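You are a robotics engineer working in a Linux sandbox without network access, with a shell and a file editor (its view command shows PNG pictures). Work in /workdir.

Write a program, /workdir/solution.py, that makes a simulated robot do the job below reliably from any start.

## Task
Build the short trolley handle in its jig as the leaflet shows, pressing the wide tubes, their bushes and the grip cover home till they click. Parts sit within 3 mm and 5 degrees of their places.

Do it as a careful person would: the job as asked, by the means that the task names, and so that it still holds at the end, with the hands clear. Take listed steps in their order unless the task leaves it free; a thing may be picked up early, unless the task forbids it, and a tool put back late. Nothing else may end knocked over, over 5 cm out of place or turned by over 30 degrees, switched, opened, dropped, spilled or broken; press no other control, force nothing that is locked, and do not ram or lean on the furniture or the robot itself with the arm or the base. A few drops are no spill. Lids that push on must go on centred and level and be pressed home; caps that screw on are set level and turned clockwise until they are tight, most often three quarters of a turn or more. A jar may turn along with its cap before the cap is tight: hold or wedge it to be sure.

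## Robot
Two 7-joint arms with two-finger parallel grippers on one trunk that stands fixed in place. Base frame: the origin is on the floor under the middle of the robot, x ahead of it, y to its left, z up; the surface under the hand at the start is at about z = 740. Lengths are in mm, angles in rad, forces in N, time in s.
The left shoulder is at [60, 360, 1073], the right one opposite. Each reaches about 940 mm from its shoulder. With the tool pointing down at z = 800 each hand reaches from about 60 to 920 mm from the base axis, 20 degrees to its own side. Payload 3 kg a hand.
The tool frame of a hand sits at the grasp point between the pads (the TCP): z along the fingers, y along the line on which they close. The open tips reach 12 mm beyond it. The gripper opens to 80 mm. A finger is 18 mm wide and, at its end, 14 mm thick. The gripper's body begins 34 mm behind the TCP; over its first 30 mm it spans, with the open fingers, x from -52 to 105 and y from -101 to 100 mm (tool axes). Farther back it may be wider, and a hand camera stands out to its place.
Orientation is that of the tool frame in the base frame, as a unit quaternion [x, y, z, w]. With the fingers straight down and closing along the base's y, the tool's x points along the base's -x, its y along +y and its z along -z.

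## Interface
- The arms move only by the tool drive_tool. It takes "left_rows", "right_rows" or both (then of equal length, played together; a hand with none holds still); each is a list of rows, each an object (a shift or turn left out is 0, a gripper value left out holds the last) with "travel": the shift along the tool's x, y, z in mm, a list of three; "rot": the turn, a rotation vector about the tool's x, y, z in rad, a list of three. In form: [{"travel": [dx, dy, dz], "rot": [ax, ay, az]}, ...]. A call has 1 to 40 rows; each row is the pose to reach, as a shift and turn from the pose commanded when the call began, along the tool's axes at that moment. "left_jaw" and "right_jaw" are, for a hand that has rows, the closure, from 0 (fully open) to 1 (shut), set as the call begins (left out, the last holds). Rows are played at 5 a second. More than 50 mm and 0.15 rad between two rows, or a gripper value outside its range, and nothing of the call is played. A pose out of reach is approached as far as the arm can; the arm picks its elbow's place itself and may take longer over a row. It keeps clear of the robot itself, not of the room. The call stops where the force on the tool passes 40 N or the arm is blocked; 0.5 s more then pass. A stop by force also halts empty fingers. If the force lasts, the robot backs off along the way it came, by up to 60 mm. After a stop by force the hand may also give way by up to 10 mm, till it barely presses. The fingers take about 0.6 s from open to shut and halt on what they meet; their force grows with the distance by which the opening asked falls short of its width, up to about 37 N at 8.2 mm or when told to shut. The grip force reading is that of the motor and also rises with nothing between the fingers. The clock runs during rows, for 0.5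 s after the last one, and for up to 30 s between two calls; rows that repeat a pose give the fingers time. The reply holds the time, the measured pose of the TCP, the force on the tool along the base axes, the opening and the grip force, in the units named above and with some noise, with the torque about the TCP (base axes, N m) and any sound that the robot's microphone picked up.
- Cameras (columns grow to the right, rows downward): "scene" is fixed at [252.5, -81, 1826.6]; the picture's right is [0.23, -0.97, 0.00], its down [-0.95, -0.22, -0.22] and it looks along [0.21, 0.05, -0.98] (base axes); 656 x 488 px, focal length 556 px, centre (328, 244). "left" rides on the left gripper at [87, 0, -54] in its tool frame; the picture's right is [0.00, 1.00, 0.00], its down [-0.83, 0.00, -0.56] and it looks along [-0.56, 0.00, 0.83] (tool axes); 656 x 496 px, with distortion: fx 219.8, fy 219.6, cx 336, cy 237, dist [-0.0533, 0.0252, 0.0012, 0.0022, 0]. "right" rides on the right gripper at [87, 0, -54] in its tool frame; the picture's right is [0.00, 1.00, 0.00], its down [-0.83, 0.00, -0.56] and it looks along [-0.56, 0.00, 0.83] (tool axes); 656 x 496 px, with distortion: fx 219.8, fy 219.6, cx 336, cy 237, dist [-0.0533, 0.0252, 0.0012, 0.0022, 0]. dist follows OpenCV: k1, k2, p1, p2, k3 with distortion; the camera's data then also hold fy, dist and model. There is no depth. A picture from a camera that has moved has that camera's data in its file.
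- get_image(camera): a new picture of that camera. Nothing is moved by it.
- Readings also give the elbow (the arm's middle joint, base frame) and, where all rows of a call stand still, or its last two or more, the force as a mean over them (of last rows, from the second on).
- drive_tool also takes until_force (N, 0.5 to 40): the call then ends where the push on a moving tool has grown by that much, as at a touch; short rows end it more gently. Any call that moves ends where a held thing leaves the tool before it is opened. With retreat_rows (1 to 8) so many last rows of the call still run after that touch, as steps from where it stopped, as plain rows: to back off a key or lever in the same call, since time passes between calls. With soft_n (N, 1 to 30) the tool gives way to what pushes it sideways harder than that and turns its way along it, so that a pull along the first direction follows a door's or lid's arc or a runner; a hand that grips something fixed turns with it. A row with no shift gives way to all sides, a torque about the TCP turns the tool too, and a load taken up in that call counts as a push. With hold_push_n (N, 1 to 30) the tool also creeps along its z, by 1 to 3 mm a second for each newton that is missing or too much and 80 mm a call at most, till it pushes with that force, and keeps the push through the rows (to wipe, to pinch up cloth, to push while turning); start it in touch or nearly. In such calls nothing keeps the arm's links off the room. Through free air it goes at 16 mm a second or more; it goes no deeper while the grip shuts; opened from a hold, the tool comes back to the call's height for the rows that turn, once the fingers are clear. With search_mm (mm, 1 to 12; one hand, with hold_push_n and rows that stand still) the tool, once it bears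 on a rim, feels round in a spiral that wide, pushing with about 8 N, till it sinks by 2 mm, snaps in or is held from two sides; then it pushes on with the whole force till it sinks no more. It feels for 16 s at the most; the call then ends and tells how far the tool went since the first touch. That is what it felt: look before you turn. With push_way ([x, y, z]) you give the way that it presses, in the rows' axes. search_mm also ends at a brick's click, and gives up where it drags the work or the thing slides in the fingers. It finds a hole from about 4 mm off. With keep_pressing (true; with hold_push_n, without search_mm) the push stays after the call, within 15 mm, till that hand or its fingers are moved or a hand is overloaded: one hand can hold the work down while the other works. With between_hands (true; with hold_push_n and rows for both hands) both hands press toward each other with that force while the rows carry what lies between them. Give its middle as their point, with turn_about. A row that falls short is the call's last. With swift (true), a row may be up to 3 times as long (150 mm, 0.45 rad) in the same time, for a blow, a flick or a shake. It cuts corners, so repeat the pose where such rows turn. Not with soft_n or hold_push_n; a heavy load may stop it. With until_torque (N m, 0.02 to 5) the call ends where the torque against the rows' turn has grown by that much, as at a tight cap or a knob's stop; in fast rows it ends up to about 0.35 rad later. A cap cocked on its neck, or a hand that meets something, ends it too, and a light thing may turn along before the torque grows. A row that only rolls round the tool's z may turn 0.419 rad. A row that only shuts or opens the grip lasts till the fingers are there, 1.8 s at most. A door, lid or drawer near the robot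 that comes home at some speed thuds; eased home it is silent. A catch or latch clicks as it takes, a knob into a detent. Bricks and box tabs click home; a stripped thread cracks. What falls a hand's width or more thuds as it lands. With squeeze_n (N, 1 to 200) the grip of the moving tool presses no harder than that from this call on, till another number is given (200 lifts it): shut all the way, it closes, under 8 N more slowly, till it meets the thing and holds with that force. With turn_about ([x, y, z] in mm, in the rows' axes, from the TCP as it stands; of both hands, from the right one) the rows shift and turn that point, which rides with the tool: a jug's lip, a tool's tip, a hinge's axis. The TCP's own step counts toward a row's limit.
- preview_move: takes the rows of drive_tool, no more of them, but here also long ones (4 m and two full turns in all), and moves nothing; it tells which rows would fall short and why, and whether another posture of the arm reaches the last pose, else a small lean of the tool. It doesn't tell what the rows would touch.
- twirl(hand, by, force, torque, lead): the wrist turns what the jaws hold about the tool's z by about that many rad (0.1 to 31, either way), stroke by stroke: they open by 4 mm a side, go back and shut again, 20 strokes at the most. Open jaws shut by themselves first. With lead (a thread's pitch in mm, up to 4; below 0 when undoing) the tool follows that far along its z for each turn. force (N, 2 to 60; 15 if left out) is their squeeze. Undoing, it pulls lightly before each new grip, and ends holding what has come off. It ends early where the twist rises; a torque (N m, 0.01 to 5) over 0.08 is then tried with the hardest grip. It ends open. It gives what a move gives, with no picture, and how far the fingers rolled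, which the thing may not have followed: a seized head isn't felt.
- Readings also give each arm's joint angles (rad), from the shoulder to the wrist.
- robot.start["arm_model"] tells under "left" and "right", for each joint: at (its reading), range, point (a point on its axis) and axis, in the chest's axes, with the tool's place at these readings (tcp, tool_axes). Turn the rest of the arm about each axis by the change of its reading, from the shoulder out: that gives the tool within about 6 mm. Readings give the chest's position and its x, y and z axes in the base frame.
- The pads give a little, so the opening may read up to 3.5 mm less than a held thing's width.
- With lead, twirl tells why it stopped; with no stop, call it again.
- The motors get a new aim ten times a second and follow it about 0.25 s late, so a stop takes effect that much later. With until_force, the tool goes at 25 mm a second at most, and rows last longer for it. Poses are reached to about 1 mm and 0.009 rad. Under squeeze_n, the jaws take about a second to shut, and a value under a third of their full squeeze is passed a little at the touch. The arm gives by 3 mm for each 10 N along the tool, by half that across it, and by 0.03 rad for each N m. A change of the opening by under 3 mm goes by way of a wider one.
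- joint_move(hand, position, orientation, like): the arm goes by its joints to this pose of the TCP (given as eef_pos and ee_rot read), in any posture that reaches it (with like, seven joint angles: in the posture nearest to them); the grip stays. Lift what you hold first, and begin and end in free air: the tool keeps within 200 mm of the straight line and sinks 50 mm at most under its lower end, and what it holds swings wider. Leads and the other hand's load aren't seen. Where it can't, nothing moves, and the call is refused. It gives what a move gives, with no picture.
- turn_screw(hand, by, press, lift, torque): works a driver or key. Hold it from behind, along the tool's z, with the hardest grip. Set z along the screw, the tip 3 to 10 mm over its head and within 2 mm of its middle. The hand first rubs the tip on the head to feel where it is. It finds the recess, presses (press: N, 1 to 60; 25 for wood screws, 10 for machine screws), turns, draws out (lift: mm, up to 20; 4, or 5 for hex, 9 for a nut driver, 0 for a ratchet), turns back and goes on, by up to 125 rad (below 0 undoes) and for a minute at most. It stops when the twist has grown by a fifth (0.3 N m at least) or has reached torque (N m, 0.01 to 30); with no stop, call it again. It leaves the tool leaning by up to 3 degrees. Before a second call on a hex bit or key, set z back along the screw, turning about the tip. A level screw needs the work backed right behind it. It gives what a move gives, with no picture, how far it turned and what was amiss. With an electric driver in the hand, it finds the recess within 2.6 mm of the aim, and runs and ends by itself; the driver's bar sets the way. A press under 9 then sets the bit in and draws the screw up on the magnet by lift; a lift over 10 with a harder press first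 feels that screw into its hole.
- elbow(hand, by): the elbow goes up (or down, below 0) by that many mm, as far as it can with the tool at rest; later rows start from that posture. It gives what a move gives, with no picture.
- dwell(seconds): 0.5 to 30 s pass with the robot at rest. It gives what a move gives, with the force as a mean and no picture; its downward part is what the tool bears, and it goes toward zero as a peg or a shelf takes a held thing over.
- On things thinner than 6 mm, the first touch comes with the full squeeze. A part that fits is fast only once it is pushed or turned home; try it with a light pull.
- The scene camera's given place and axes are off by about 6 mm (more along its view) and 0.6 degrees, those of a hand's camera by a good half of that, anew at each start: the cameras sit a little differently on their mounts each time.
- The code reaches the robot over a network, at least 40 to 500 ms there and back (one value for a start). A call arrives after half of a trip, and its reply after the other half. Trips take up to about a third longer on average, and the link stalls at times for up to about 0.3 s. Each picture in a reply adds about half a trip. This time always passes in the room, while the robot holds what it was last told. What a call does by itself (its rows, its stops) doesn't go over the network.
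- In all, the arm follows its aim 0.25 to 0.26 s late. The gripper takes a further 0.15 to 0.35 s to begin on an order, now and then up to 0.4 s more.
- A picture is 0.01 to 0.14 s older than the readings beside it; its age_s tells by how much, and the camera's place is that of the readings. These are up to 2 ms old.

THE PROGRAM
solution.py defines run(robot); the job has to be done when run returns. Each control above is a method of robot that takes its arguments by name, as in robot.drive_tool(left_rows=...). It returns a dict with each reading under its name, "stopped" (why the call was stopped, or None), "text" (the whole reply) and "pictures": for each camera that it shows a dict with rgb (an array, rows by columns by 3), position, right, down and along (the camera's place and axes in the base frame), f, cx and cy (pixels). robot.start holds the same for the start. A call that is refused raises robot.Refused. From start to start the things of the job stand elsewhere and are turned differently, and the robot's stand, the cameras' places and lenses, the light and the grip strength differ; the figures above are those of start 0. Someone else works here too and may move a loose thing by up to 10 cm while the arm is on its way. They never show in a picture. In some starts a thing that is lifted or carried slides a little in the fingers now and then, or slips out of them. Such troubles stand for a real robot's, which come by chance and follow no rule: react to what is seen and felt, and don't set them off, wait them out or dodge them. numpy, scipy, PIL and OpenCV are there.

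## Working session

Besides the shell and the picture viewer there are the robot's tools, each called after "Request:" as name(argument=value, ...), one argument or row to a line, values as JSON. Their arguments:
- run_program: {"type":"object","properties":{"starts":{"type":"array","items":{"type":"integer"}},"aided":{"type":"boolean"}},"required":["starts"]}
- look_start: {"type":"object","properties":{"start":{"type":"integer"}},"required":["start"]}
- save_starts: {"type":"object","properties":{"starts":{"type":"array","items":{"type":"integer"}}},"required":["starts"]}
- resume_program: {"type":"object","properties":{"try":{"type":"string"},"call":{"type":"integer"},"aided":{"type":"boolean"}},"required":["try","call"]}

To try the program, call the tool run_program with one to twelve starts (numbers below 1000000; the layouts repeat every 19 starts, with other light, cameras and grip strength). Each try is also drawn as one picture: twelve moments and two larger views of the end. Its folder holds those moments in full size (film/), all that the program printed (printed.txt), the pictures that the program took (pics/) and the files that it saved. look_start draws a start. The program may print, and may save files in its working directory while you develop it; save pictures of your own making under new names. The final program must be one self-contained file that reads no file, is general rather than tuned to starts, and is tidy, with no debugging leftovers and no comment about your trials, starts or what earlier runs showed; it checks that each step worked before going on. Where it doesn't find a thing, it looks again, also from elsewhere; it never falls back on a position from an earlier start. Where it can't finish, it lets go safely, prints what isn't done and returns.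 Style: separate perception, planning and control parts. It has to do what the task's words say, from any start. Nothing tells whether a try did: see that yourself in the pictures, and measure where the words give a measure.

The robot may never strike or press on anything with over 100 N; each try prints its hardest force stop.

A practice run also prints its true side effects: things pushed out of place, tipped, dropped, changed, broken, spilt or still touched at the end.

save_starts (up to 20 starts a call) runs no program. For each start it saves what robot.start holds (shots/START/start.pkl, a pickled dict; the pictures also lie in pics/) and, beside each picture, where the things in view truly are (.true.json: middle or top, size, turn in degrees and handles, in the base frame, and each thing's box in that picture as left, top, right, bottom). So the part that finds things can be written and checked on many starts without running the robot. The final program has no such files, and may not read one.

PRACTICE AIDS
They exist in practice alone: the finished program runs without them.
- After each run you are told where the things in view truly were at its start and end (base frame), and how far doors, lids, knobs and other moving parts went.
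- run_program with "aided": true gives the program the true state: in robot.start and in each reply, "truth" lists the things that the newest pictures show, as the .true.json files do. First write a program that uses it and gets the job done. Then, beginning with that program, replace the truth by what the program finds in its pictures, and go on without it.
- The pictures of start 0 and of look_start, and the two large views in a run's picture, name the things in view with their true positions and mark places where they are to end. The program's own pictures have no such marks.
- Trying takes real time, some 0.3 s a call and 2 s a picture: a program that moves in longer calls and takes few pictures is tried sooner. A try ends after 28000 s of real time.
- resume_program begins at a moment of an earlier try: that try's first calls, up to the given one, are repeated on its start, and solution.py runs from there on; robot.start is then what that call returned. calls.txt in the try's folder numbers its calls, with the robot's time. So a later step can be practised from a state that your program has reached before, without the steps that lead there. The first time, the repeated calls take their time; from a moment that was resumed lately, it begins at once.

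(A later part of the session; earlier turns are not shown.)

```bash
cd /workdir && cat src/50_plan.py
```

```text
# ======================================================================
# Planning: room, ways, viewpoints and grasps
# ======================================================================

# The shut hand: blocks, the spacing of points on them, their way on opening, side margin's number, margin below.
HAND = [*(([Block((18, 14), (-5.5, 12), at=(0, 7 * side))], 4, side, 0, 1) for side in BOTH),
        *(([Block((22, 17), (-34, -5), at=(0, 18.5 * side))], 6, side, 1, 2) for side in BOTH),
        ([Block((40, 206), (-115, -34), 10), Block((25, 34), (-88, -45), at=(-40, 0))], 10, 0, 3, 4),
        ([Block((50, 190), (-160, -115), 20), cylinder(90, (-160, -108))], 14, 0, 3, 5),
        ([Block((34, 28), (-86, -48), at=(95, 0)), Block((60, 16), (-104, -68), at=(52, 0))], 14, 0, 5, 10)]
HULL = np.array([[*point, *rest] for blocks, step, *rest in HAND for block in blocks for point in block.skin(step)])
PADS = HULL[(HULL[:, 4] == 0) & (HULL[:, 2] > 11.9)]
CORNERS = HULL[ConvexHull(HULL[:, :3]).vertices]


class Terrain:
    """The height of everything on the table, spread sideways by each of a few margins."""

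    CELL, LOW, SIZE = 2.0, np.array([150.0, -800.0]), np.array([540, 860])
    MARGINS = (0, 2, 4, 6, 8, 12, 16, 20, 24, 30)
    TIGHTNESS = (np.inf, 3.0, 1.5, 0.5, 0.2)

    def __init__(self, world, *but, floor=TABLE):
        points = np.vstack([world.clutter, *(thing.skin(1.8) for thing in world.things(*but))])
        points[:, 2] += min(floor - TABLE, 40)
        tops = [np.full(self.SIZE, floor, np.float32)]
        np.maximum.at(tops[0], self.cells(points), points[:, 2].astype(np.float32))
        for more in np.diff(self.MARGINS):
            width = 2 * int(more / self.CELL) + 1
            tops.append(cv2.dilate(tops[-1], cv2.getStructuringElement(cv2.MORPH_ELLIPSE, (width, width))))
        self.tops = np.array(tops)

    def cells(self, points):
        cells = np.clip((points[..., :2] - self.LOW) / self.CELL, 0, self.SIZE - 1).astype(int)
        return cells[..., 0], cells[..., 1]

    def depth(self, points, margin):
        """How far the deepest of the points lies under the tops, for each set of points."""
        return (self.tops[(np.minimum(margin, len(self.tops) - 1), *self.cells(points))] - points[..., 2]).max(-1)

    @staticmethod
    def hull_at(tools, openings, hull):
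        spread = np.multiply.outer(np.broadcast_to(openings, len(tools)) / 2, hull[:, 3])
        return carry(tools, hull[:, :3]) + spread[..., None] * tools[:, None, :3, 1] - hull[:, 5:] * Z

    def hand_depth(self, tools, openings, margin=0, hull=HULL):
        return self.depth(self.hull_at(tools, openings, hull), hull[:, 4].astype(int) + margin)

    def tightness(self, tools, openings):
        """A cost for how near the hand comes to anything; infinite where it touches."""
        points, costs = self.hull_at(tools, openings, HULL), np.zeros(len(tools))
        for margin, cost in enumerate(self.TIGHTNESS):
            free = np.flatnonzero(costs == 0)
            costs[free[self.depth(points[free], HULL[:, 4].astype(int) + margin) > 0]] = cost
        return costs


def lift_needed(hand, terrain, tools):
    """By how much each pose must rise for hand, arm and load to travel well clear of everything."""
    depths = [terrain.hand_depth(tools, hand.opening, 5),
              terrain.depth(hand.arm.underside(hand.arm.postures(tools)[0]), 9),
              *(terrain.depth(carry(tools @ inverse(hand.grasp), held.shape.skin(8)), 5) for held in hand.held())]
    return np.max(depths, 0) + HEADROOM


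def clear_over(hand, terrain, tool):
    return shift(z=max(lift_needed(hand, terrain, tool[None])[0], 0)) @ tool


def route(hand, terrain, goal):
    """The corners of a clear way that ends at the goal, or as near above it as is clear."""
    start, goal = clear_over(hand, terrain, hand.aim), clear_over(hand, terrain, goal)
    way = hand.arm.between(start, goal, np.linspace(0, 1, 3 * len(hand.arm.line(start, goal, 40))))
    lifts = lift_needed(hand, terrain, way)
    height = np.max(way[:, 2, 3] + lifts, where=lifts > 1, initial=0)
    corners = [hand.aim, at_height(start, max(height, start[2, 3])), at_height(goal, max(height, goal[2, 3])), goal]
    return [b for a, b in zip(corners, corners[1:]) if np.abs(a - b).max() > 1e-6] or [goal]


def strain(hand, terrain, tools, openings, lift=0.0):
    """A cost for each pose of this hand; infinite where it touches, or can't reach it or rise from it."""
    arm, costs = hand.arm, np.full(len(tools), np.inf)
    near = np.flatnonzero(arm.within_reach(tools))
    costs[near] = terrain.tightness(tools[near], np.broadcast_to(openings, len(tools))[near])
    for rise in {0.0, lift}:
        free = np.flatnonzero(np.isfinite(costs))
        if len(free):
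            postures, reached = arm.postures(shift(z=rise) @ tools[free])
            spare = np.minimum(postures - arm.limits[0], arm.limits[1] - postures).min(1)
            spare = np.minimum(spare, postures[:, 3] - STRAIGHT_ELBOW + 0.1)
            reached &= terrain.depth(arm.underside(postures), 8) < -5
            costs[free] += np.where(reached, 2 * np.maximum(0.4 - spare, 0), np.inf)
    for failed in hand.failures:
        costs += 3 * np.exp(-np.sum(((tools - failed) / [0.25, 0.25, 0.25, 20]) ** 2, (1, 2)))
    return costs + awkwardness(arm, tools)


def awkwardness(arm, tools):
    lean = np.arccos(np.clip(-tools[:, 2, 2], -1, 1))
    across = np.maximum(-arm.outward * tools[:, 1, 3], 0)
    return 1.5 * lean ** 2 + 0.05 * arm.wrist_turn(tools) ** 2 + (across / 300) ** 2


def outlooks(hand, terrain, target, distance, count, taken=()):
    """Clear tool poses from which the camera sees the target, as unlike each other as may be."""
    tools, ranges = [], []
    for yaw, pitch, aside, more in lattice(np.arange(0, 360, 30) * DEG, np.array([-15, 0, 18]) * DEG,
                                           (-0.5, 0, 0.5), (0, 50, 120)):
        tool = aimed((0, 0, 0), yaw, pitch)
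        ray = np.array([aside, -0.3, 1])
        tools.append(shift(*target - carry(tool @ hand.mount, ray / length(ray) * (distance + more))) @ tool)
        ranges.append(more)
    tools, ranges = np.array(tools), np.array(ranges)
    costs = strain(hand, terrain, tools, hand.opening) + ranges / 50
    usable = np.isfinite(costs) & (terrain.hand_depth(tools, hand.opening, 5) < -HEADROOM) & (tools[:, 0, 3] > 330)
    tools, costs = tools[usable], costs[usable]

    def aspect(poses):
        sight = (poses @ hand.mount)[:, :3, 3] - target
        return np.c_[sight / length(sight)[:, None], 0.4 * poses[:, :2, 1]]

    chosen = []
    for _ in range(min(count, len(tools))):
        others = np.array([*taken, *chosen] or [hand.tool])
        unlike = length(aspect(tools)[:, None] - aspect(others)).min(1)
        worth = np.minimum(unlike, 0.75) if len(taken) + len(chosen) else -unlike
        chosen.append(tools[np.argmax(worth - 0.25 * costs)])
    chosen.sort(key=hand.arm.wrist_turn)
    turns = [abs(hand.arm.wrist_turn(tool) - hand.arm.wrist_turn(hand.tool)) for tool in chosen]
    return chosen[::-1] if chosen and turns[-1] < turns[0] else chosen


PITCHES = np.array([0, 6, -6, 13, -13, 24, -24, 35, -35, 45, -45]) * DEG
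PAD = lattice(np.linspace(-8, 8, 9), [0], np.linspace(-4.5, 11, 8))
PAD_BORDER = lattice(np.linspace(-11, 11, 7), [0], np.linspace(-7.5, 13, 7))


@dataclass
class Grasps:
    """Tool poses in a part's frame, with the part's width between the pads and a cost for each."""

    poses: np.ndarray
    widths: np.ndarray
    costs: np.ndarray


def pinch(shape, poses, axis):
    """Centres poses that close along an axis of the shape. Gives them, the widths, and where the pads bear."""
    border, rest = carry(poses, PAD_BORDER), np.arange(3) != axis
    met = np.array([np.all(np.abs(border - b.centre)[..., rest] <= b.half[rest], -1).any(1) for b in shape.blocks]).T
    faces = [side * np.max(np.where(met, [side * b.centre[axis] + b.half[axis] for b in shape.blocks], -99), 1)
             for side in BOTH]
    poses[:, axis, 3] = np.mean(faces, 0)
    pad, bearing = carry(poses, PAD), []
    for side, face in zip(BOTH, faces):
        pad[..., axis] = (face - 0.3 * side)[:, None]
        bearing.append(shape.holds(pad.reshape(-1, 3)).reshape(pad.shape[:2]) >= 0)
    return poses, faces[0] - faces[1], bearing[0] & bearing[1]


def grasps_of(thing):
    """The ways of taking the thing from above between flat or round sides."""
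    shape, found = thing.shape, []
    upright = shape.round and abs(thing.pose[2, 2]) > 0.9
    spins = np.arange(0, 180, 22.5) * DEG if upright else [shape.round * np.arctan2(*thing.pose[2, 1::-1])]
    for spin, axis in itertools.product(spins, [1] if shape.round else range(3)):
        part = thing.pose @ turn(Z * spin)
        if abs(part[2, axis]) > 0.6 or shape.size[axis] > FULL_OPENING - 20:
            continue
        steps = np.clip(shape.size / 20, 1.5, 9)
        counts = np.where((np.arange(3) == axis) | (np.arange(3) == 0) & upright, 0, (shape.size / 2 + 8) // steps)
        spots = carry(part, shape.centre + steps * lattice(*(np.arange(-n, n + 1) for n in counts)))
        closing = part[:3, axis]
        down = (closing[2] * closing - Z) / length(closing[:2])
        turns = np.array([np.transpose([np.cross(side * closing, down), side * closing, down]) @ turn(Y * pitch)[:3, :3]
                          for side in BOTH for pitch in PITCHES])
        turns = np.repeat(turns, len(spots), 0)
        tools = stack(turns, np.resize(spots, (len(turns), 3)) - turns @ PAD.mean(0))
        sunk = TABLE + TIP_GAP - Terrain.hull_at(tools, shape.size[axis] + SLACKS[-1], PADS)[..., 2].min(1)
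        tools[:, :3, 3] += np.maximum(sunk, 0)[:, None] * down / down[2]
        poses, widths, bearing = pinch(shape, inverse(part) @ tools[sunk < 2.5], axis)
        found.append((turn(Z * spin) @ poses, widths, bearing))
    if not found:
        return Grasps(np.zeros((0, 4, 4)), np.zeros(0), np.zeros(0))
    poses, widths, bearing = map(np.concatenate, zip(*found))
    area = bearing.sum(1)
    off_middle = np.abs(bearing @ PAD[:, 0]) / np.maximum(area, 1)
    overhang = length((poses[:, :3, 3] - shape.balance) * [1, 1, 0.15])
    costs = 3 * (1 - area / max(area.max(initial=0), 1)) + off_middle / 3 + overhang / 15
    firm = area > 0.3 * area.max(initial=0)
    return Grasps(poses[firm], widths[firm], costs[firm])


@dataclass
class Plan:
    """A part's way from where it lies to where it is let go."""

    hand: object
    thing: Thing
    grasp: np.ndarray       # the tool's pose in the part's frame
    width: float
    opening: float
    goal: np.ndarray        # the part's pose when it is let go
    cost: float
    step: Step = None       # the step that it completes, if the goal is the part's seat
    relay: "Plan" = None    # how the other hand takes the part, if the goal is in the air


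def cost_of(plan):
    return plan.cost if plan else 30.0


class Planner:
    """Chooses a hand, a grasp and a goal for one part. Given `holder`, that hand has it already."""

    def __init__(self, world, hands, thing, holder=None):
        self.world, self.thing, self.holder = world, thing, holder
        self.hands = [holder] if holder else hands
        self.after = Terrain(world, thing)
        self.before = self.after if holder else Terrain(world)
        self.grasps = (Grasps(holder.grasp[None], np.array([holder.opening]), np.zeros(1)) if holder
                       else grasps_of(thing))
        self.picks = thing.pose @ self.grasps.poses
        self.usable = np.flatnonzero(
            bool(holder) | (self.before.hand_depth(self.picks, self.grasps.widths + SLACKS[-1], 0, PADS) < 0))
        self.takings = {hand: np.full((len(self.picks), len(SLACKS)), np.nan) for hand in self.hands}

    def taking(self, hand, grasps):
        """The cost of taking the part with each of these grasps and each slack of the fingers."""
        costs = self.takings[hand]
        new = np.unique(grasps[np.isnan(costs[grasps, 0])])
        for k, slack in enumerate(SLACKS if len(new) else ()):
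            costs[new, k] = 0 if self.holder else k * 0.3 + strain(
                hand, self.before, self.picks[new], self.grasps.widths[new] + slack, 130)
        return costs[grasps]

    def shortlist(self, hand):
        """The cheapest way of each kind in which this hand can take the part, as plans without a goal."""
        costs = np.vstack([self.taking(hand, some) + self.grasps.costs[some, None]
                           for some in np.array_split(self.usable, len(self.usable) // 300 + 1)])
        kinds, plans = [0.4, 0.4, 0.4, self.thing.shape.size.max() / 11], {}
        for k in np.argsort(costs.min(1))[:np.isfinite(costs.min(1)).sum()]:
            grasp, width = self.grasps.poses[self.usable[k]], self.grasps.widths[self.usable[k]]
            plan = Plan(hand, self.thing, grasp, width, width + SLACKS[costs[k].argmin()], None, costs[k].min())
            plans.setdefault(tuple(np.rint(grasp / kinds).flat), plan)
        return list(plans.values())

    def choose(self, grasps, goals, costs, step=None):
        """The cheapest plan among pairs of a grasp's number and a goal, or None."""
        ends = shift(z=2 * bool(self.holder)) @ goals @ self.grasps.poses[grasps]
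        openings = self.grasps.widths[grasps] + SLACKS[-1]
        options = np.flatnonzero(ends[:, 2, 2] < -np.cos(MOST_LEAN))
        options = np.concatenate([some[self.after.hand_depth(ends[some], openings[some], 0, PADS) < 0]
                                  for some in np.array_split(options, len(options) // 5000 + 1)])
        best, lift = None, step.entry + 2 * HEADROOM if step else 80
        for hand in self.hands:
            near = options[hand.arm.within_reach(ends[options]) & hand.arm.within_reach(self.picks[grasps[options]])]
            if not len(near):
                continue
            own = self.grasps.costs[grasps] + costs
            least = own[near] + awkwardness(hand.arm, ends[near])
            least += 0 if self.holder else awkwardness(hand.arm, self.picks[grasps[near]])
            order = np.argsort(least)
            for batch in np.array_split(order, len(order) // 200 + 1):
                if best and least[batch[0]] > best.cost - 0.3:
                    break
                some = near[batch]
                some = some[np.isfinite(self.taking(hand, grasps[some]).min(1))]
                if not len(some):
                    continue
                taking = self.taking(hand, grasps[some])
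                total = own[some] + taking.min(1) + strain(hand, self.after, ends[some], openings[some], lift)
                k, option = total.argmin(), some[total.argmin()]
                if total[k] < (best.cost if best else np.inf):
                    width = self.grasps.widths[grasps[option]]
                    best = Plan(hand, self.thing, self.grasps.poses[grasps[option]], width,
                                width + SLACKS[taking[k].argmin()], goals[option], total[k], step)
        return best

    def to_seat(self, step):
        """A plan that takes the part straight to its seat."""
        shape, seat = self.thing.shape, self.world.frame @ step.seat
        spins = np.array([0, 30, -30, 90] if shape.round else [0]) * DEG
        ways = [(rise, spin, S) for rise in np.unique(np.linspace(0, step.drop, 5))
                for spin in spins for S in shape.symmetries]
        goals = np.array([shift(z=rise) @ seat @ turn(Z * spin) @ S for rise, spin, S in ways])
        costs = np.array([rise / (step.drop + 1) + 0.5 * abs(spin) for rise, spin, _ in ways])
        grasps, chosen = lattice(self.usable, np.arange(len(ways))).T
        goals = goals[chosen]
        if shape.round:
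            closing = self.grasps.poses[grasps, :3, 1]
            back = Rotation.from_rotvec(np.outer(np.arctan2(closing[:, 0], closing[:, 1]), Z)).as_matrix()
            goals = goals @ stack(back, 0 * closing)
        return self.choose(grasps, goals, costs[chosen], step)

    def free_spots(self):
        """Places on the table with much room round them, easy to reach and not far from the part."""
        free = ndimage.distance_transform_edt(self.after.tops[2, ::4, ::4] < TABLE + 1) * 4 * Terrain.CELL
        final = Terrain(self.world.supposing(len(STEPS), self.world.loose), self.thing)
        low = ndimage.distance_transform_edt(final.tops[2, ::4, ::4] < TABLE + 50) * 4 * Terrain.CELL
        places = Terrain.LOW + 4 * Terrain.CELL * lattice(*map(np.arange, free.shape))
        room = np.minimum(free.ravel(), self.world.inland(places) - 30)
        reach = np.min([np.abs(length(places - hand.arm.shoulder[:2]) - 560) for hand in self.hands], 0)
        worth = (np.minimum(room, self.thing.shape.radius + 50) + 0.6 * np.minimum(low.ravel(), 140)
                 - np.maximum(reach - 110, 0) - 0.08 * length(places - self.thing.centre[:2]))
        spots = []
        for _ in range(4):
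            spots.append(places[worth.argmax()])
            worth[length(places - spots[-1]) < 90] = -np.inf
        return spots

    def to_table(self, rest):
        """A plan that sets the part down on a free place, so that it comes to lie in this rest."""
        shape, size = self.thing.shape, np.abs(rest[:3, :3]) @ self.thing.shape.size
        tilt = 0.45 * np.arctan2(size[:2].min(), size[2])
        pitches = np.array([aimed((0, 0, 0), 0, pitch) for pitch in np.union1d(PITCHES, np.arange(-50, 51, 5) * DEG)])
        grasps, chosen = lattice(self.usable, np.arange(len(pitches))).T
        parts = pitches[chosen] @ np.linalg.inv(self.grasps.poses)[grasps]
        if shape.round:
            off = np.abs(np.arcsin(np.minimum(np.abs(parts[:, 2, 2]), 1)) - np.arcsin(min(abs(rest[2, 2]), 1)))
        else:
            ups = np.array([(rest @ S)[2, :3] for S in shape.symmetries])
            off = np.arccos(np.clip((parts[:, 2, :3] @ ups.T).max(1), -1, 1))
        grasps, parts, off = grasps[off < tilt], parts[off < tilt], off[off < tilt]
        parts[:, :2, 3] -= carry(parts, [shape.centre])[:, 0, :2]
        parts[:, 2, 3] += TABLE - carry(parts, shape.corners)[..., 2].min(1)
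        order = np.argsort(self.grasps.costs[grasps] + 20 * off)
        lowest = Terrain.hull_at(parts @ self.grasps.poses[grasps], self.grasps.widths[grasps], CORNERS)[..., 2].min(1)
        order = order[lowest[order] > TABLE][:1500]
        takings = np.min([self.taking(hand, grasps[order]).min(1) for hand in self.hands], 0)
        total = takings + self.grasps.costs[grasps[order]] + 20 * off[order]
        order = order[np.argsort(total)[:min(np.isfinite(total).sum(), 40)]]
        if not len(order):
            return None
        places = [(rank, shift(*spot) @ turn(Z * yaw)) for rank, spot in enumerate(self.free_spots())
                  for yaw in np.arange(0, 360, 30) * DEG]
        goals = np.concatenate([place @ parts[order] for _, place in places])
        costs = np.concatenate([20 * off[order] + 0.3 * rank for rank, _ in places])
        clear = self.after.depth(carry(goals, shape.skin(12)), 6) < 0.5
        return self.choose(np.tile(grasps[order], len(places))[clear], goals[clear], costs[clear])


def fouls(others, openings, other_openings, hull, margin):
    """For poses of another hand in this one's frame: whether it is in the way of this one's coming or going."""
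    points, hit = Terrain.hull_at(others, other_openings, hull * [1, 1, 1, 1, 1, 0]), np.zeros(len(others), bool)
    for blocks, _, side, more, _ in HAND:
        for block in blocks:
            x, y, z = np.moveaxis(points - block.centre, -1, 0)
            wide, deep, high = block.half + margin + 2 * more
            hit |= np.any((np.abs(x) < wide) & (np.abs(y - side * openings[:, None] / 2) < deep) & (z < high), 1)
    return hit


def pairings(gives, takes):
    """Pairs of grasps that two hands can have at once, cheap ones first: cost, both plans, the taker's grasp."""
    shape = gives[0].thing.shape
    ways = np.array([turn(Z * spin) @ S for spin in (0, np.pi / 2)[:1 + shape.round] for S in shape.symmetries])
    i, j, way = lattice(*(np.arange(len(some)) for some in (gives, takes, ways))).T
    (given, give_openings, give_costs), (taken, take_openings, take_costs) = (
        [np.array(column)[k] for column in zip(*((plan.grasp, plan.opening, plan.cost) for plan in plans))]
        for plans, k in ((gives, i), (takes, j)))
    taken, costs = ways[way] @ taken, give_costs + take_costs
    relative = np.linalg.inv(given) @ taken

    def apart(some, hull, margin):
        some = some[~fouls(relative[some], give_openings[some], take_openings[some], hull, margin)]
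        return some[~fouls(np.linalg.inv(relative[some]), take_openings[some], give_openings[some], hull, margin)]

    order, found = np.argsort(costs), []
    order = order[relative[order, 2, 2] < 0.2]
    for batch in np.array_split(order, len(order) // 1000 + 1):
        clear = apart(apart(batch, HULL[::12], 3)[:60], HULL, 3)
        for margin in (8, 20):
            costs[np.setdiff1d(clear, apart(clear, HULL, margin))] += 1.5
        found += list(clear[np.argsort(costs[clear])[:4]])
        if len(found) > 40:
            break
    return [(costs[k], gives[i[k]], takes[j[k]], taken[k]) for k in sorted(found, key=lambda k: costs[k])]


def meeting(terrain, giver, relative):
    """The giver's best pose for meeting the other hand, which stands `relative` to it, and the cost."""
    facing = pose(Rotation.align_vectors([-giver.arm.outward * Y], [Z - relative[:3, 2]])[0].as_matrix())
    tools = np.array([shift(x, 0, MEETING_HEIGHT) @ turn([tilt, 0, yaw]) @ turn(Y * roll) @ facing for x, yaw, tilt, roll
                      in lattice((480, 600), (-0.4, 0, 0.4), (-0.4, 0, 0.4), np.arange(0, 360, 30) * DEG)])
    costs = sum(strain(hand, terrain, tools @ own @ shift(z=-back), 40)
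                for hand, own in ((giver, np.eye(4)), (giver.other, relative)) for back in (0, STAND_OFF))
    return tools[costs.argmin()], 0.15 * costs.min()


def plan_handover(world, hands, planner):
    """A plan in which one hand holds the part out to the other, which can take it to its seat; or None."""
    step, part, plans = STEPS[len(world.built)], planner.thing, []
    seated = Thing(part.shape, shift(z=step.drop) @ world.seated(step).pose)
    there = Planner(world.supposing(len(world.built), [seated, *(t for t in world.loose if t is not part)]), hands, seated)
    for giver in planner.hands:
        gives, takes = planner.shortlist(giver), there.shortlist(giver.other)
        for cost, give, take, grasp in pairings(gives, takes)[:8] if gives and takes else ():
            tool, more = meeting(planner.after, giver, inverse(give.grasp) @ grasp)
            plans.append(replace(give, goal=tool @ inverse(give.grasp), cost=cost + more, relay=replace(take, grasp=grasp)))
    return min((plan for plan in plans if np.isfinite(plan.cost)), key=cost_of, default=None)


def onward_cost(world, hands, plan, done):
    """What it would cost to take the part to its seat from where the plan sets it down."""
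    moved = Thing(plan.thing.shape, plan.goal)
    then = world.supposing(done, [moved, *(other for other in world.loose if other is not plan.thing)])
    return 3 - 2 * moved.uprightness + cost_of(Planner(then, hands, moved).to_seat(STEPS[done]))


def plan_part(world, hands, part, holder=None):
    """The next move for the part whose turn it is: to its seat, or first to where it is better to take."""
    done, planner = len(world.built), Planner(world, hands, part, holder)
    plans = [planner.to_seat(STEPS[done])]
    if cost_of(plans[0]) > AWKWARD:
        for detour in filter(None, map(planner.to_table, part.shape.rests)):
            detour.cost += onward_cost(world, hands, detour, done)
            plans.append(detour)
    if min(map(cost_of, plans)) > 2.5 * AWKWARD:
        plans.append(plan_handover(world, hands, planner))
    log('options', *[p and round(p.cost, 1) for p in plans])  # DEV
    return min(filter(None, plans), key=cost_of, default=None)


def plan_aside(world, hands, part, holder=None):
    """A move that sets the part down on a free place, if it can the way up that it is now; or None."""
    rests = sorted(part.shape.rests, key=lambda T: -max((T @ S)[2, :3] @ part.pose[2, :3] for S in part.shape.symmetries))
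    return next(filter(None, map(Planner(world, hands, part, holder).to_table, [*rests, part.pose])), None)


def plan_rescue(world, hands, part):
    """A move away from the jig for a part that the handle would wall in before its turn, or None."""
    turns = {step.shape: k for k, step in enumerate(STEPS)}
    done, (x, y, _) = turns[part.shape], np.abs(carry(inverse(world.frame), part.centre))
    if np.hypot(max(x - 95, 0), y) > 150 or done == len(world.built):
        return None
    then = world.supposing(done, [other for other in world.loose if other is part or turns[other.shape] > done])
    later = cost_of(Planner(then, hands, part).to_seat(STEPS[done]))
    if later < AWKWARD:
        return None
    plan = plan_aside(world, hands, part)
    log('rescue', part, later, cost_of(plan))  # DEV
    return plan if plan and plan.cost + onward_cost(then, hands, plan, done) < later else None
```

```bash
cd /workdir && cat src/35_find.py
```

```text
# ======================================================================
# Perception: finding things
# ======================================================================

def alike(colour):
    """The colours that can be taken for this one."""
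    own = np.array(COLOURS[colour])
    return [name for name, other in COLOURS.items() if colour == "coil"
            or np.all(np.minimum(own, other)[:, 1] + COLOUR_BLUR / 2 > np.maximum(own, other)[:, 0])]


def plausibility(thing):
    """Its merit, with a little more for lying level and the right way up."""
    return thing.merit + 0.04 * thing.level + 0.04 * thing.upright


def oddness(thing, others):
    """How much speaks against a pose: cutting into other things, or resting on nothing."""
    skin = thing.shape.skin(3)
    skin = carry(thing.pose, skin[thing.shape.holds(skin, 0.5) >= 0])
    cuts, gaps = [np.mean(skin[:, 2] < TABLE - 2)], [skin[:, 2].min() - TABLE]
    for other in others:
        if length(other.centre - thing.centre) < other.shape.radius + thing.shape.radius:
            cuts.append(np.mean(other.shape.holds(carry(inverse(other.pose), skin), -1) >= 0) + thing.overlaps(other))
            if not thing.level:
                gaps.append(cKDTree(other.skin(4)).query(skin[::3], distance_upper_bound=30)[0].min())
    return min(8 * max(cuts), 0.25 + max(cuts)) + np.clip((min(gaps) - 3) / 40, 0, 0.4)


def tried(guess, views, others, reaches):
    """The guess fitted to the views, its merit lessened by what speaks against its pose."""
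    fit = refit(guess, views, others, reaches=reaches)
    fit.merit -= oddness(fit, others) if fit.shape in PARTS else 0
    return fit


def variants(thing, any_pose):
    """The thing, and the thing turned in each way in which it would fill about the same space."""
    shape, found = thing.shape, [thing]
    lengthwise = np.eye(3)[shape.size.argmax()]
    heading = [np.arctan2(*(T[:3, :3] @ lengthwise)[1::-1]) for T in (thing.pose, *shape.rests)]
    options = [Thing(shape, shift(*thing.centre[:2], TABLE) @ turn(Z * (heading[0] - own + yaw)) @ rest)
               for rest, own in zip(shape.rests, heading[1:]) for yaw in np.arange(0, 360, 30) * DEG]
    if any_pose:
        turns = [*map(pose, Rotation.create_group("O").as_matrix()),
                 *(turn(axis * angle) for axis in (X, Y, Z) for angle in np.arange(30, 360, 30) * DEG)]
        options += [Thing(shape, thing.pose @ about(shape.centre, T), False) for T in turns]
    for new in options:
        stray = np.abs(carry(inverse(thing.pose) @ new.pose, shape.corners) - shape.centre) - shape.size / 2
        if stray.max() < 14 and all(old.level != new.level or shape.turn_between(old.pose, new.pose) > 15 * DEG
                                    for old in found):
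            found.append(new)
    return found


def polish(thing, views, others, any_pose):
    """The best fit among the thing's variants."""
    rough = sorted((tried(guess, views[:3], others, (4, 2.5)) for guess in variants(thing, any_pose)), key=plausibility)
    fine = [tried(guess, views, others, (2.5, 2, 1.5)) for guess in rough[-4:]]
    log('    polish', *sorted(fine, key=plausibility)[::-1][:3])  # DEV
    return max(fine, key=plausibility)


class Finder:
    """Searches a patch of the table, seen in several views, for things that aren't known yet."""

    CELL = 3.0

    def __init__(self, views, middle, reach):
        self.views, self.low = views, np.array([*np.subtract(middle[:2], reach), TABLE + self.CELL / 2])
        self.count = tuple(int(2 * half / self.CELL) + 1 for half in reach)
        self.places = (self.low[:2] + self.CELL * lattice(*map(np.arange, self.count))).reshape(*self.count, 2)
        self.allowed = np.ones(self.count, bool)
        self.random = np.random.default_rng(0)
        self.weights = []
        for view in views:
            rays = view.rays(lattice(*map(np.arange, view.size[::-1]))[:, ::-1]) @ view.camera[:3, :3].T
            nearness = np.maximum(-rays[:, 2] / length(rays), 0) * 350 / (view.camera[2, 3] - TABLE)
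            weight = np.minimum(nearness, 1.3).reshape(view.size[::-1]) ** 2 * ~view.cover(view.screens([]))
            self.weights.append(weight.astype(np.float32))

    def volume(self, images, height):
        """The mean of the views' images for each cell up to that height, indexed by x, y, z."""
        sums = np.zeros((int(height / self.CELL) + 1, *self.count, 2), np.float32)
        for view, weight, image in zip(self.views, self.weights, images):
            pair = np.dstack([weight * image, weight])
            into = view.lens @ (inverse(view.camera) @ shift(*self.low))[:3] * [*[self.CELL] * 3, 1]
            for k, layer in enumerate(sums):
                layer += cv2.warpPerspective(pair, np.c_[into[:, 1], into[:, 0], into[:, 3] + k * into[:, 2]],
                                             self.count[::-1], flags=cv2.INTER_NEAREST | cv2.WARP_INVERSE_MAP)
        return np.moveaxis(sums[..., 0] / (sums[..., 1] + 0.4), 0, 2)

    def evidence(self, colour, known, height):
        """The volume of a colour's evidence, less what the known things account for."""
        images = [np.minimum(view.evidence(colour), ~view.cover(view.screens(known), alike(colour)))
                  for view in self.views]
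        return self.volume(images, height)

    def values(self, volume, points):
        cells = np.rint((points - self.low) / self.CELL).astype(int)
        return volume[tuple(np.moveaxis(np.clip(cells, 0, np.array(volume.shape) - 1), -1, 0))]

    def scores(self, shape, volumes, poses):
        """How well the shape fills the evidence at each pose."""
        filled, lowest = [], []
        for colour, volume in volumes.items():
            points = carry(poses, shape.matter[colour])
            filled.append(self.values(volume, points))
            lowest.append(points[..., 2].min(1))
        halo = carry(poses, shape.halo)
        spill = np.maximum(self.values(volumes[shape.colour], halo), 0) * (halo[..., 2] > TABLE)
        sunk = np.maximum(TABLE - 1 - np.min(lowest, 0), 0)
        return np.hstack(filled).mean(1) - 0.6 * spill.mean(1) - 0.05 * sunk

    def seeds(self, volume, count, rejected):
        """Centres of the most promising cells, some way apart and away from the rejected guesses."""
        smooth = ndimage.uniform_filter(volume, 2, mode="nearest")
        untried = np.all([self.allowed, *(length(self.places - guess.centre[:2]) > 55 for guess in rejected)], 0)
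        cells = np.argwhere((smooth > 0.15) & untried[..., None])
        cells = cells[np.argsort(-smooth[tuple(cells.T)])]
        first = np.unique(cells[:, :2] // 4, axis=0, return_index=True)[1]
        return self.low + self.CELL * cells[np.sort(first)[:count]]

    def climb(self, shape, volumes, poses, freedom, keep):
        """Improves the best poses by random steps. Gives the best ones that lie apart, with their scores."""
        scores = np.concatenate([self.scores(shape, volumes, some)
                                 for some in np.array_split(poses, len(poses) // 2000 + 1)])
        for count, size in ((120, 8), (120, 6), (80, 4), (60, 3), (50, 2), (40, 1.5), (40, 1)):
            poses = poses[np.argsort(-scores)]
            squares = np.unique(carry(poses, [shape.centre])[:, 0, :2] // 60, axis=0, return_inverse=True)[1].ravel()
            rivals = np.cumsum(squares[:, None] == np.arange(squares.max() + 1), 0)[np.arange(len(poses)), squares]
            poses = poses[rivals <= count // 6][:count]
            steps = self.random.normal(size=(len(poses), 16, 6)) * freedom * size
            steps[:, 0] = 0
            steps, tried = steps.reshape(-1, 6), np.repeat(poses, 16, 0)
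            centres = carry(tried, [shape.centre])[:, 0] + steps[:, :3]
            tried[:, :3, :3] = Rotation.from_rotvec(steps[:, 3:] / shape.radius).as_matrix() @ tried[:, :3, :3]
            tried[:, :3, 3] = centres - tried[:, :3, :3] @ shape.centre
            scores = self.scores(shape, volumes, tried).reshape(-1, 16)
            poses, scores = tried[scores.argmax(1) + 16 * np.arange(len(poses))], scores.max(1)
        chosen, centres = [], carry(poses, [shape.centre])[:, 0]
        for k in np.argsort(-scores):
            if all(length(centres[k] - centres[j]) > 0.4 * shape.radius + 6 for j in chosen):
                chosen.append(k)
        return [(scores[k], poses[k]) for k in chosen[:keep]]

    def guesses(self, shape, known, level, rejected=()):
        """Likely poses of the shape, as things: at rest on the table, or else in any pose."""
        height = max(carry(T, np.vstack([shape.halo, *shape.matter.values()]))[:, 2].max() for T in shape.rests)
        if not level:
            height = max(t.skin(50)[:, 2].max() for t in known if t.shape is not LEAFLET) - TABLE + 60
        volumes = {colour: self.evidence(colour, known, height) for colour in shape.matter if colour != "metal"}
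        seeds = self.seeds(volumes[shape.colour], 500 if level else 60, rejected)
        if not len(seeds):
            return []
        if level:
            yaws = np.linspace(0, 2 * np.pi, 2 * int(min(shape.radius, 100) / 8) + 5, endpoint=False)
            families = [np.array([shift(z=TABLE) @ turn(Z * yaw) @ T for yaw in yaws]) for T in shape.rests]
        else:
            families = [np.array([pose(R, -R @ shape.centre) for R in Rotation.random(120, self.random).as_matrix()])
                        for _ in range(3)]
        freedom, found = np.array([1, 1, 0, 0, 0, 1]) if level else np.full(6, 0.8), []
        for family in families:
            poses = np.tile(family, (len(seeds), 1, 1))
            poses[:, :3, 3] += np.repeat(seeds * (freedom[:3] > 0), len(family), 0)
            found += self.climb(shape, volumes, poses, freedom, 3)
        found.sort(key=lambda guess: -guess[0])
        return [Thing(shape, T, level, score) for score, T in found[:6] if score > 0.4 * found[0][0] > 0.02]

    def find(self, shape, known, any_pose=False, rejected=()):
        """The likeliest thing of this shape, fitted to the pictures; one without merit if there is none."""
        best = Thing(shape, np.eye(4))
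        for level in (True, False)[:1 + any_pose]:
            seen = list(rejected)
            for enough in (SURE, LIKELY, DOUBTFUL):
                if best.merit > enough:
                    break
                found = [tried(guess, best_views(guess, self.views, known, 4), known, (5, 2.5))
                         for guess in self.guesses(shape, known, level, seen)]
                seen += found
                for guess in sorted(found, key=plausibility, reverse=True)[:3]:
                    if guess.merit > best.merit - 0.15 and length(guess.centre - best.centre) > 12:
                        if shape in PARTS:
                            guess = polish(guess, best_views(guess, self.views, known, 5), known, not level)
                        if all(length(guess.centre - other.centre) > 15 for other in rejected):
                            best = max(best, guess, key=plausibility)
        log('    ?', best)  # DEV
        return best

    def table_outline(self):
        """The corners of the largest stretch of bare table in the patch."""
        bare = self.volume([view.shares["table"] / np.float32(255) for view in self.views], 0)[..., 0] > 0.25
        labels, _ = ndimage.label(ndimage.binary_opening(bare, iterations=4))
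        largest = labels == np.bincount(labels.ravel())[1:].argmax() + 1
        return cv2.convexHull(self.places[largest].astype(np.float32))[:, 0]

    def clutter(self, known):
        """The top points of whatever stands on the table besides the known things."""
        images = [np.minimum(1 - view.shares["table"] / np.float32(127.5), ~view.cover(view.screens(known)))
                  for view in self.views]
        layers = np.cumprod(self.volume(images, 130) > 0.55, 2).sum(2)
        layers = ndimage.grey_opening(layers, 3)
        return np.c_[self.places[layers > 1], TABLE + self.CELL * layers[layers > 1]]


def calibrate(hands, views, marks, things, reaches):
    """Fits the places of the cameras on the hands, and those of the marks on the table, to the views."""
    def mount(hand, x):
        return hand.mount @ twist(x[6 * hands.index(hand):])

    def placed(mark, x):
        dx, dy, yaw = x[6 * len(hands):].reshape(-1, 3)[marks.index(mark)]
        return about(mark.centre, twist([dx, dy, 0, 0, 0, yaw])) @ mark.pose

    sights = [(view, mark.shape, lambda x, v=view, mark=mark: inverse(v.tool @ mount(v.hand, x)) @ placed(mark, x),
               view.screens([thing for thing in things if thing is not mark]))
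              for view in views for mark in marks if length(view.camera[:3, 3] - mark.centre) < 450]
    x = fit_edges(sights, [4, 4, 8, 0.008, 0.008, 0.008] * len(hands) + [8, 8, 0.05] * len(marks), reaches)
    for mark in marks:
        mark.pose = placed(mark, x)
    for hand in hands:
        hand.mount = mount(hand, x)


class World:
    """What is known of the table and the things on it."""

    def __init__(self):
        self.jig, self.fixtures = None, []
        self.loose, self.built = [], []
        self.frame = None                   # of the handle, which has some play in the jig
        self.clutter = np.zeros((0, 3))
        self.sides = np.array([[0.0, 0.0, -1e4]])
        self.clues = []                     # places from which parts have gone
        self.doubts = []                    # guesses that did not look right from near by

    def things(self, *but):
        return [thing for thing in (*self.fixtures, *self.built, *self.loose) if thing not in but]

    def parts(self, shape):
        return [part for part in self.loose if part.shape is shape]

    def inland(self, places):
        """How far the places lie from the table's edge."""
        return -(places[..., :2] @ self.sides[:, :2].T + self.sides[:, 2]).max(-1)

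    def missing(self, shape):
        return sum(step.shape is shape for step in STEPS) - sum(thing.shape is shape for thing in self.things())

    @property
    def incomplete(self):
        return any(map(self.missing, PARTS))

    @property
    def floor(self):
        """The height up to which there may be things that aren't known."""
        return TABLE + (260 if self.frame is None else 110 if self.incomplete else 0)

    def seated(self, step):
        return Thing(step.shape, self.frame @ step.seat, False)

    def in_seat(self, part, step, height):
        """Whether the part stands in the step's seat, at most so high over it."""
        seated = self.seated(step)
        offset = part.centre - seated.centre
        return (part.shape is step.shape and length(offset[:2]) < 2.5 and offset[2] < height
                and part.shape.turn_between(part.pose, seated.pose) < 5 * DEG)

    def supposing(self, done, loose):
        """The world as it would be with so many steps done and these loose parts."""
        other = copy.copy(self)
        other.built, other.loose = [*map(self.seated, STEPS[:done])], loose
        return other

    def find_jig(self, views):
        found = Finder(views, *WORK_AREA).guesses(JIG, [], True)
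        if found and found[0].merit > 0.2:
            self.jig = found[0]
            self.fixtures.append(self.jig)

    def finder(self, views, *patch):
        """A finder that looks for parts on the table and within the arms' reach."""
        finder = Finder(views, *patch)
        finder.allowed = (self.inland(finder.places) > 0) & (length(np.abs(finder.places) - SHOULDER) < 960)
        return finder

    def take_stock(self, views):
        """Finds the table's edges, the leaflet, the stands, and the parts that are plain to see."""
        finder = Finder(views, *WORK_AREA)
        self.sides = ConvexHull(finder.table_outline()).equations
        for shape in (LEAFLET, TUBE_STAND, SPRING_STAND):
            found = finder.find(shape, self.things())
            if found.merit > DOUBTFUL:
                self.fixtures.append(self.fill_stand(found, views) if shape is TUBE_STAND else found)
        near = self.finder(views, *WORK_AREA)
        for shape in PARTS:
            while self.missing(shape) and (found := near.find(shape, self.things())).merit > LIKELY and found.upright:
                self.add(found)
        clutter = finder.clutter(self.things())
        self.clutter, self.frame = clutter[self.inland(clutter) > 5], self.jig.pose

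    def fill_stand(self, stand, views):
        """Settles which way round the tube stand is, and adds the parts that stand in it."""
        views, ways = best_views(stand, views, self.things(), 6), []
        for half_turn in TUBE_STAND.symmetries:
            parts = [Thing(shape, stand.pose @ half_turn @ slot, False) for shape, slot in STAND_SLOTS]
            way = refit(Thing(TUBE_STAND, stand.pose @ half_turn), views, self.things() + parts)
            parts = [refit(part, views, [way, *(other for other in parts if other is not part)],
                           [3, 3, 0, 0.05, 0.05, 0.03], reaches=(5, 2.5, 1.5)) for part in parts]
            ways.append([way, *parts])
        stand, *parts = max(ways, key=lambda way: sum(thing.merit for thing in way))
        log('stand', stand, *parts)  # DEV
        self.loose += [part for part in parts if part.merit > DOUBTFUL]
        return stand

    def review(self, guess, views):
        """Settles how a guessed part lies, and keeps it if the views bear it out."""
        part = polish(guess, views, self.things(), any_pose=True)
        log('review', guess, '->', part)  # DEV
        if part.merit > LIKELY:
            self.add(part)
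        else:
            self.doubts.append(part)

    def give_benefit(self, shape):
        """Takes the best of the doubtful guesses for a part that is nowhere else."""
        guesses = [thing for thing in self.doubts if thing.shape is shape and thing.merit > DOUBTFUL]
        if guesses:
            self.add(max(guesses, key=plausibility))

    def add(self, thing):
        """Notes a part that has been found; one that has slid home by itself counts as built."""
        log('found', thing)  # DEV
        step = STEPS[len(self.built)]
        home = self.frame is not None and self.in_seat(thing, step, 2.5)
        (self.built if home and not step.clicks else self.loose).append(self.seated(step) if home else thing)
        gaps, _ = cKDTree(thing.skin(5)[:, :2]).query(self.clutter[:, :2])
        self.clutter = self.clutter[gaps > 15]

    def lose(self, thing, place):
        log('lose', thing, place)  # DEV
        self.loose = [other for other in self.loose if other is not thing]
        self.clues.append(place)

    def update(self, part, views):
        """Fits a loose part to new views. False if the last of them doesn't show it near its place."""
        others = self.things(part)
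        best = refit(part, views, others, None if part.level else [3, 3, 0.5, 0.05, 0.05, 0.05])
        last = likeness(best, views[-1:], others)
        log('update', best, 'moved', best.centre - part.centre, 'last', last, DEBUG['like'])  # DEV
        part.pose, part.merit = best.pose, best.merit
        if min(last, best.merit) < DOUBTFUL and part in self.loose:
            self.lose(part, part.centre)
        return part in self.loose

    def audit(self, view, held):
        """Drops the loose parts in whose place the view shows bare table."""
        for thing in self.loose:
            if length(view.camera[:3, 3] - thing.centre) < 25 * min(thing.shape.size) + 100:
                seen = matter_seen(thing, view, view.screens(self.things(thing) + held))
                if len(seen) > 60 and seen.mean() < -0.6:
                    self.lose(thing, thing.centre)

    def measure_handle(self, views):
        """Fits the place of the parts in the jig, as one piece."""
        seats = [inverse(self.frame) @ part.pose for part in self.built]
        sights = [(view, part.shape, lambda x, into=inverse(view.camera) @ self.frame, seat=seat: into @ twist(x) @ seat,
                   view.screens(self.things(part)))
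                  for view in views for part, seat in zip(self.built, seats) if not part.shape.round]
        self.frame = self.frame @ twist(fit_edges(sights, [1, 1, 0, 0, 0, 0.01], (2.5, 1.5)))
        for part, seat in zip(self.built, seats):
            part.pose = self.frame @ seat
        log('frame', self.frame)  # DEV


def measure_grasp(hand, views):
    """The tool's pose in the frame of the held part, which may have slid down or turned between the pads."""
    held, closing = hand.held()[0], hand.tool[:3, 1]
    down = closing[2] * closing - Z + 0.2 * hand.tool[:3, 2]
    down /= length(down)
    frame = pose(np.transpose([np.cross(closing, down), closing, down]))
    pads = carry(hand.tool, 3 * Z)

    def fitted(slide, angle):
        guess = Thing(held.shape, shift(*slide * down) @ about(pads, turn(closing * angle)) @ held.pose, False)
        spread = [0.5 * (len(views) > 1), 0.3, 2, 0, 0.05 if angle or len(views) > 1 else 0, 0]
        fit = refit(guess, views, [], spread, frame, reaches=(5, 3, 2, 1.5))
        fit.pose = shift(*closing * (closing @ (held.centre - fit.centre))) @ fit.pose
        fit.merit -= 0.004 * length(fit.centre - held.centre) + 0.08 * bool(angle)
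        return fit

    best = max((fitted(slide, angle * DEG) for slide in (0, 4, 9) for angle in (0, 4, -4, 13, -13, 25, -25)),
               key=lambda fit: fit.merit)
    d = untwist(inverse(hand.tool) @ best.pose @ hand.grasp)  # DEV
    log('grasp', best.merit, 'SLID' * int(length(d[:3]) > 1.5 or abs(d[4]) > DEG), np.r_[d[[0, 2]], d[4] / DEG].round(1))  # DEV
    return inverse(best.pose) @ hand.tool
```

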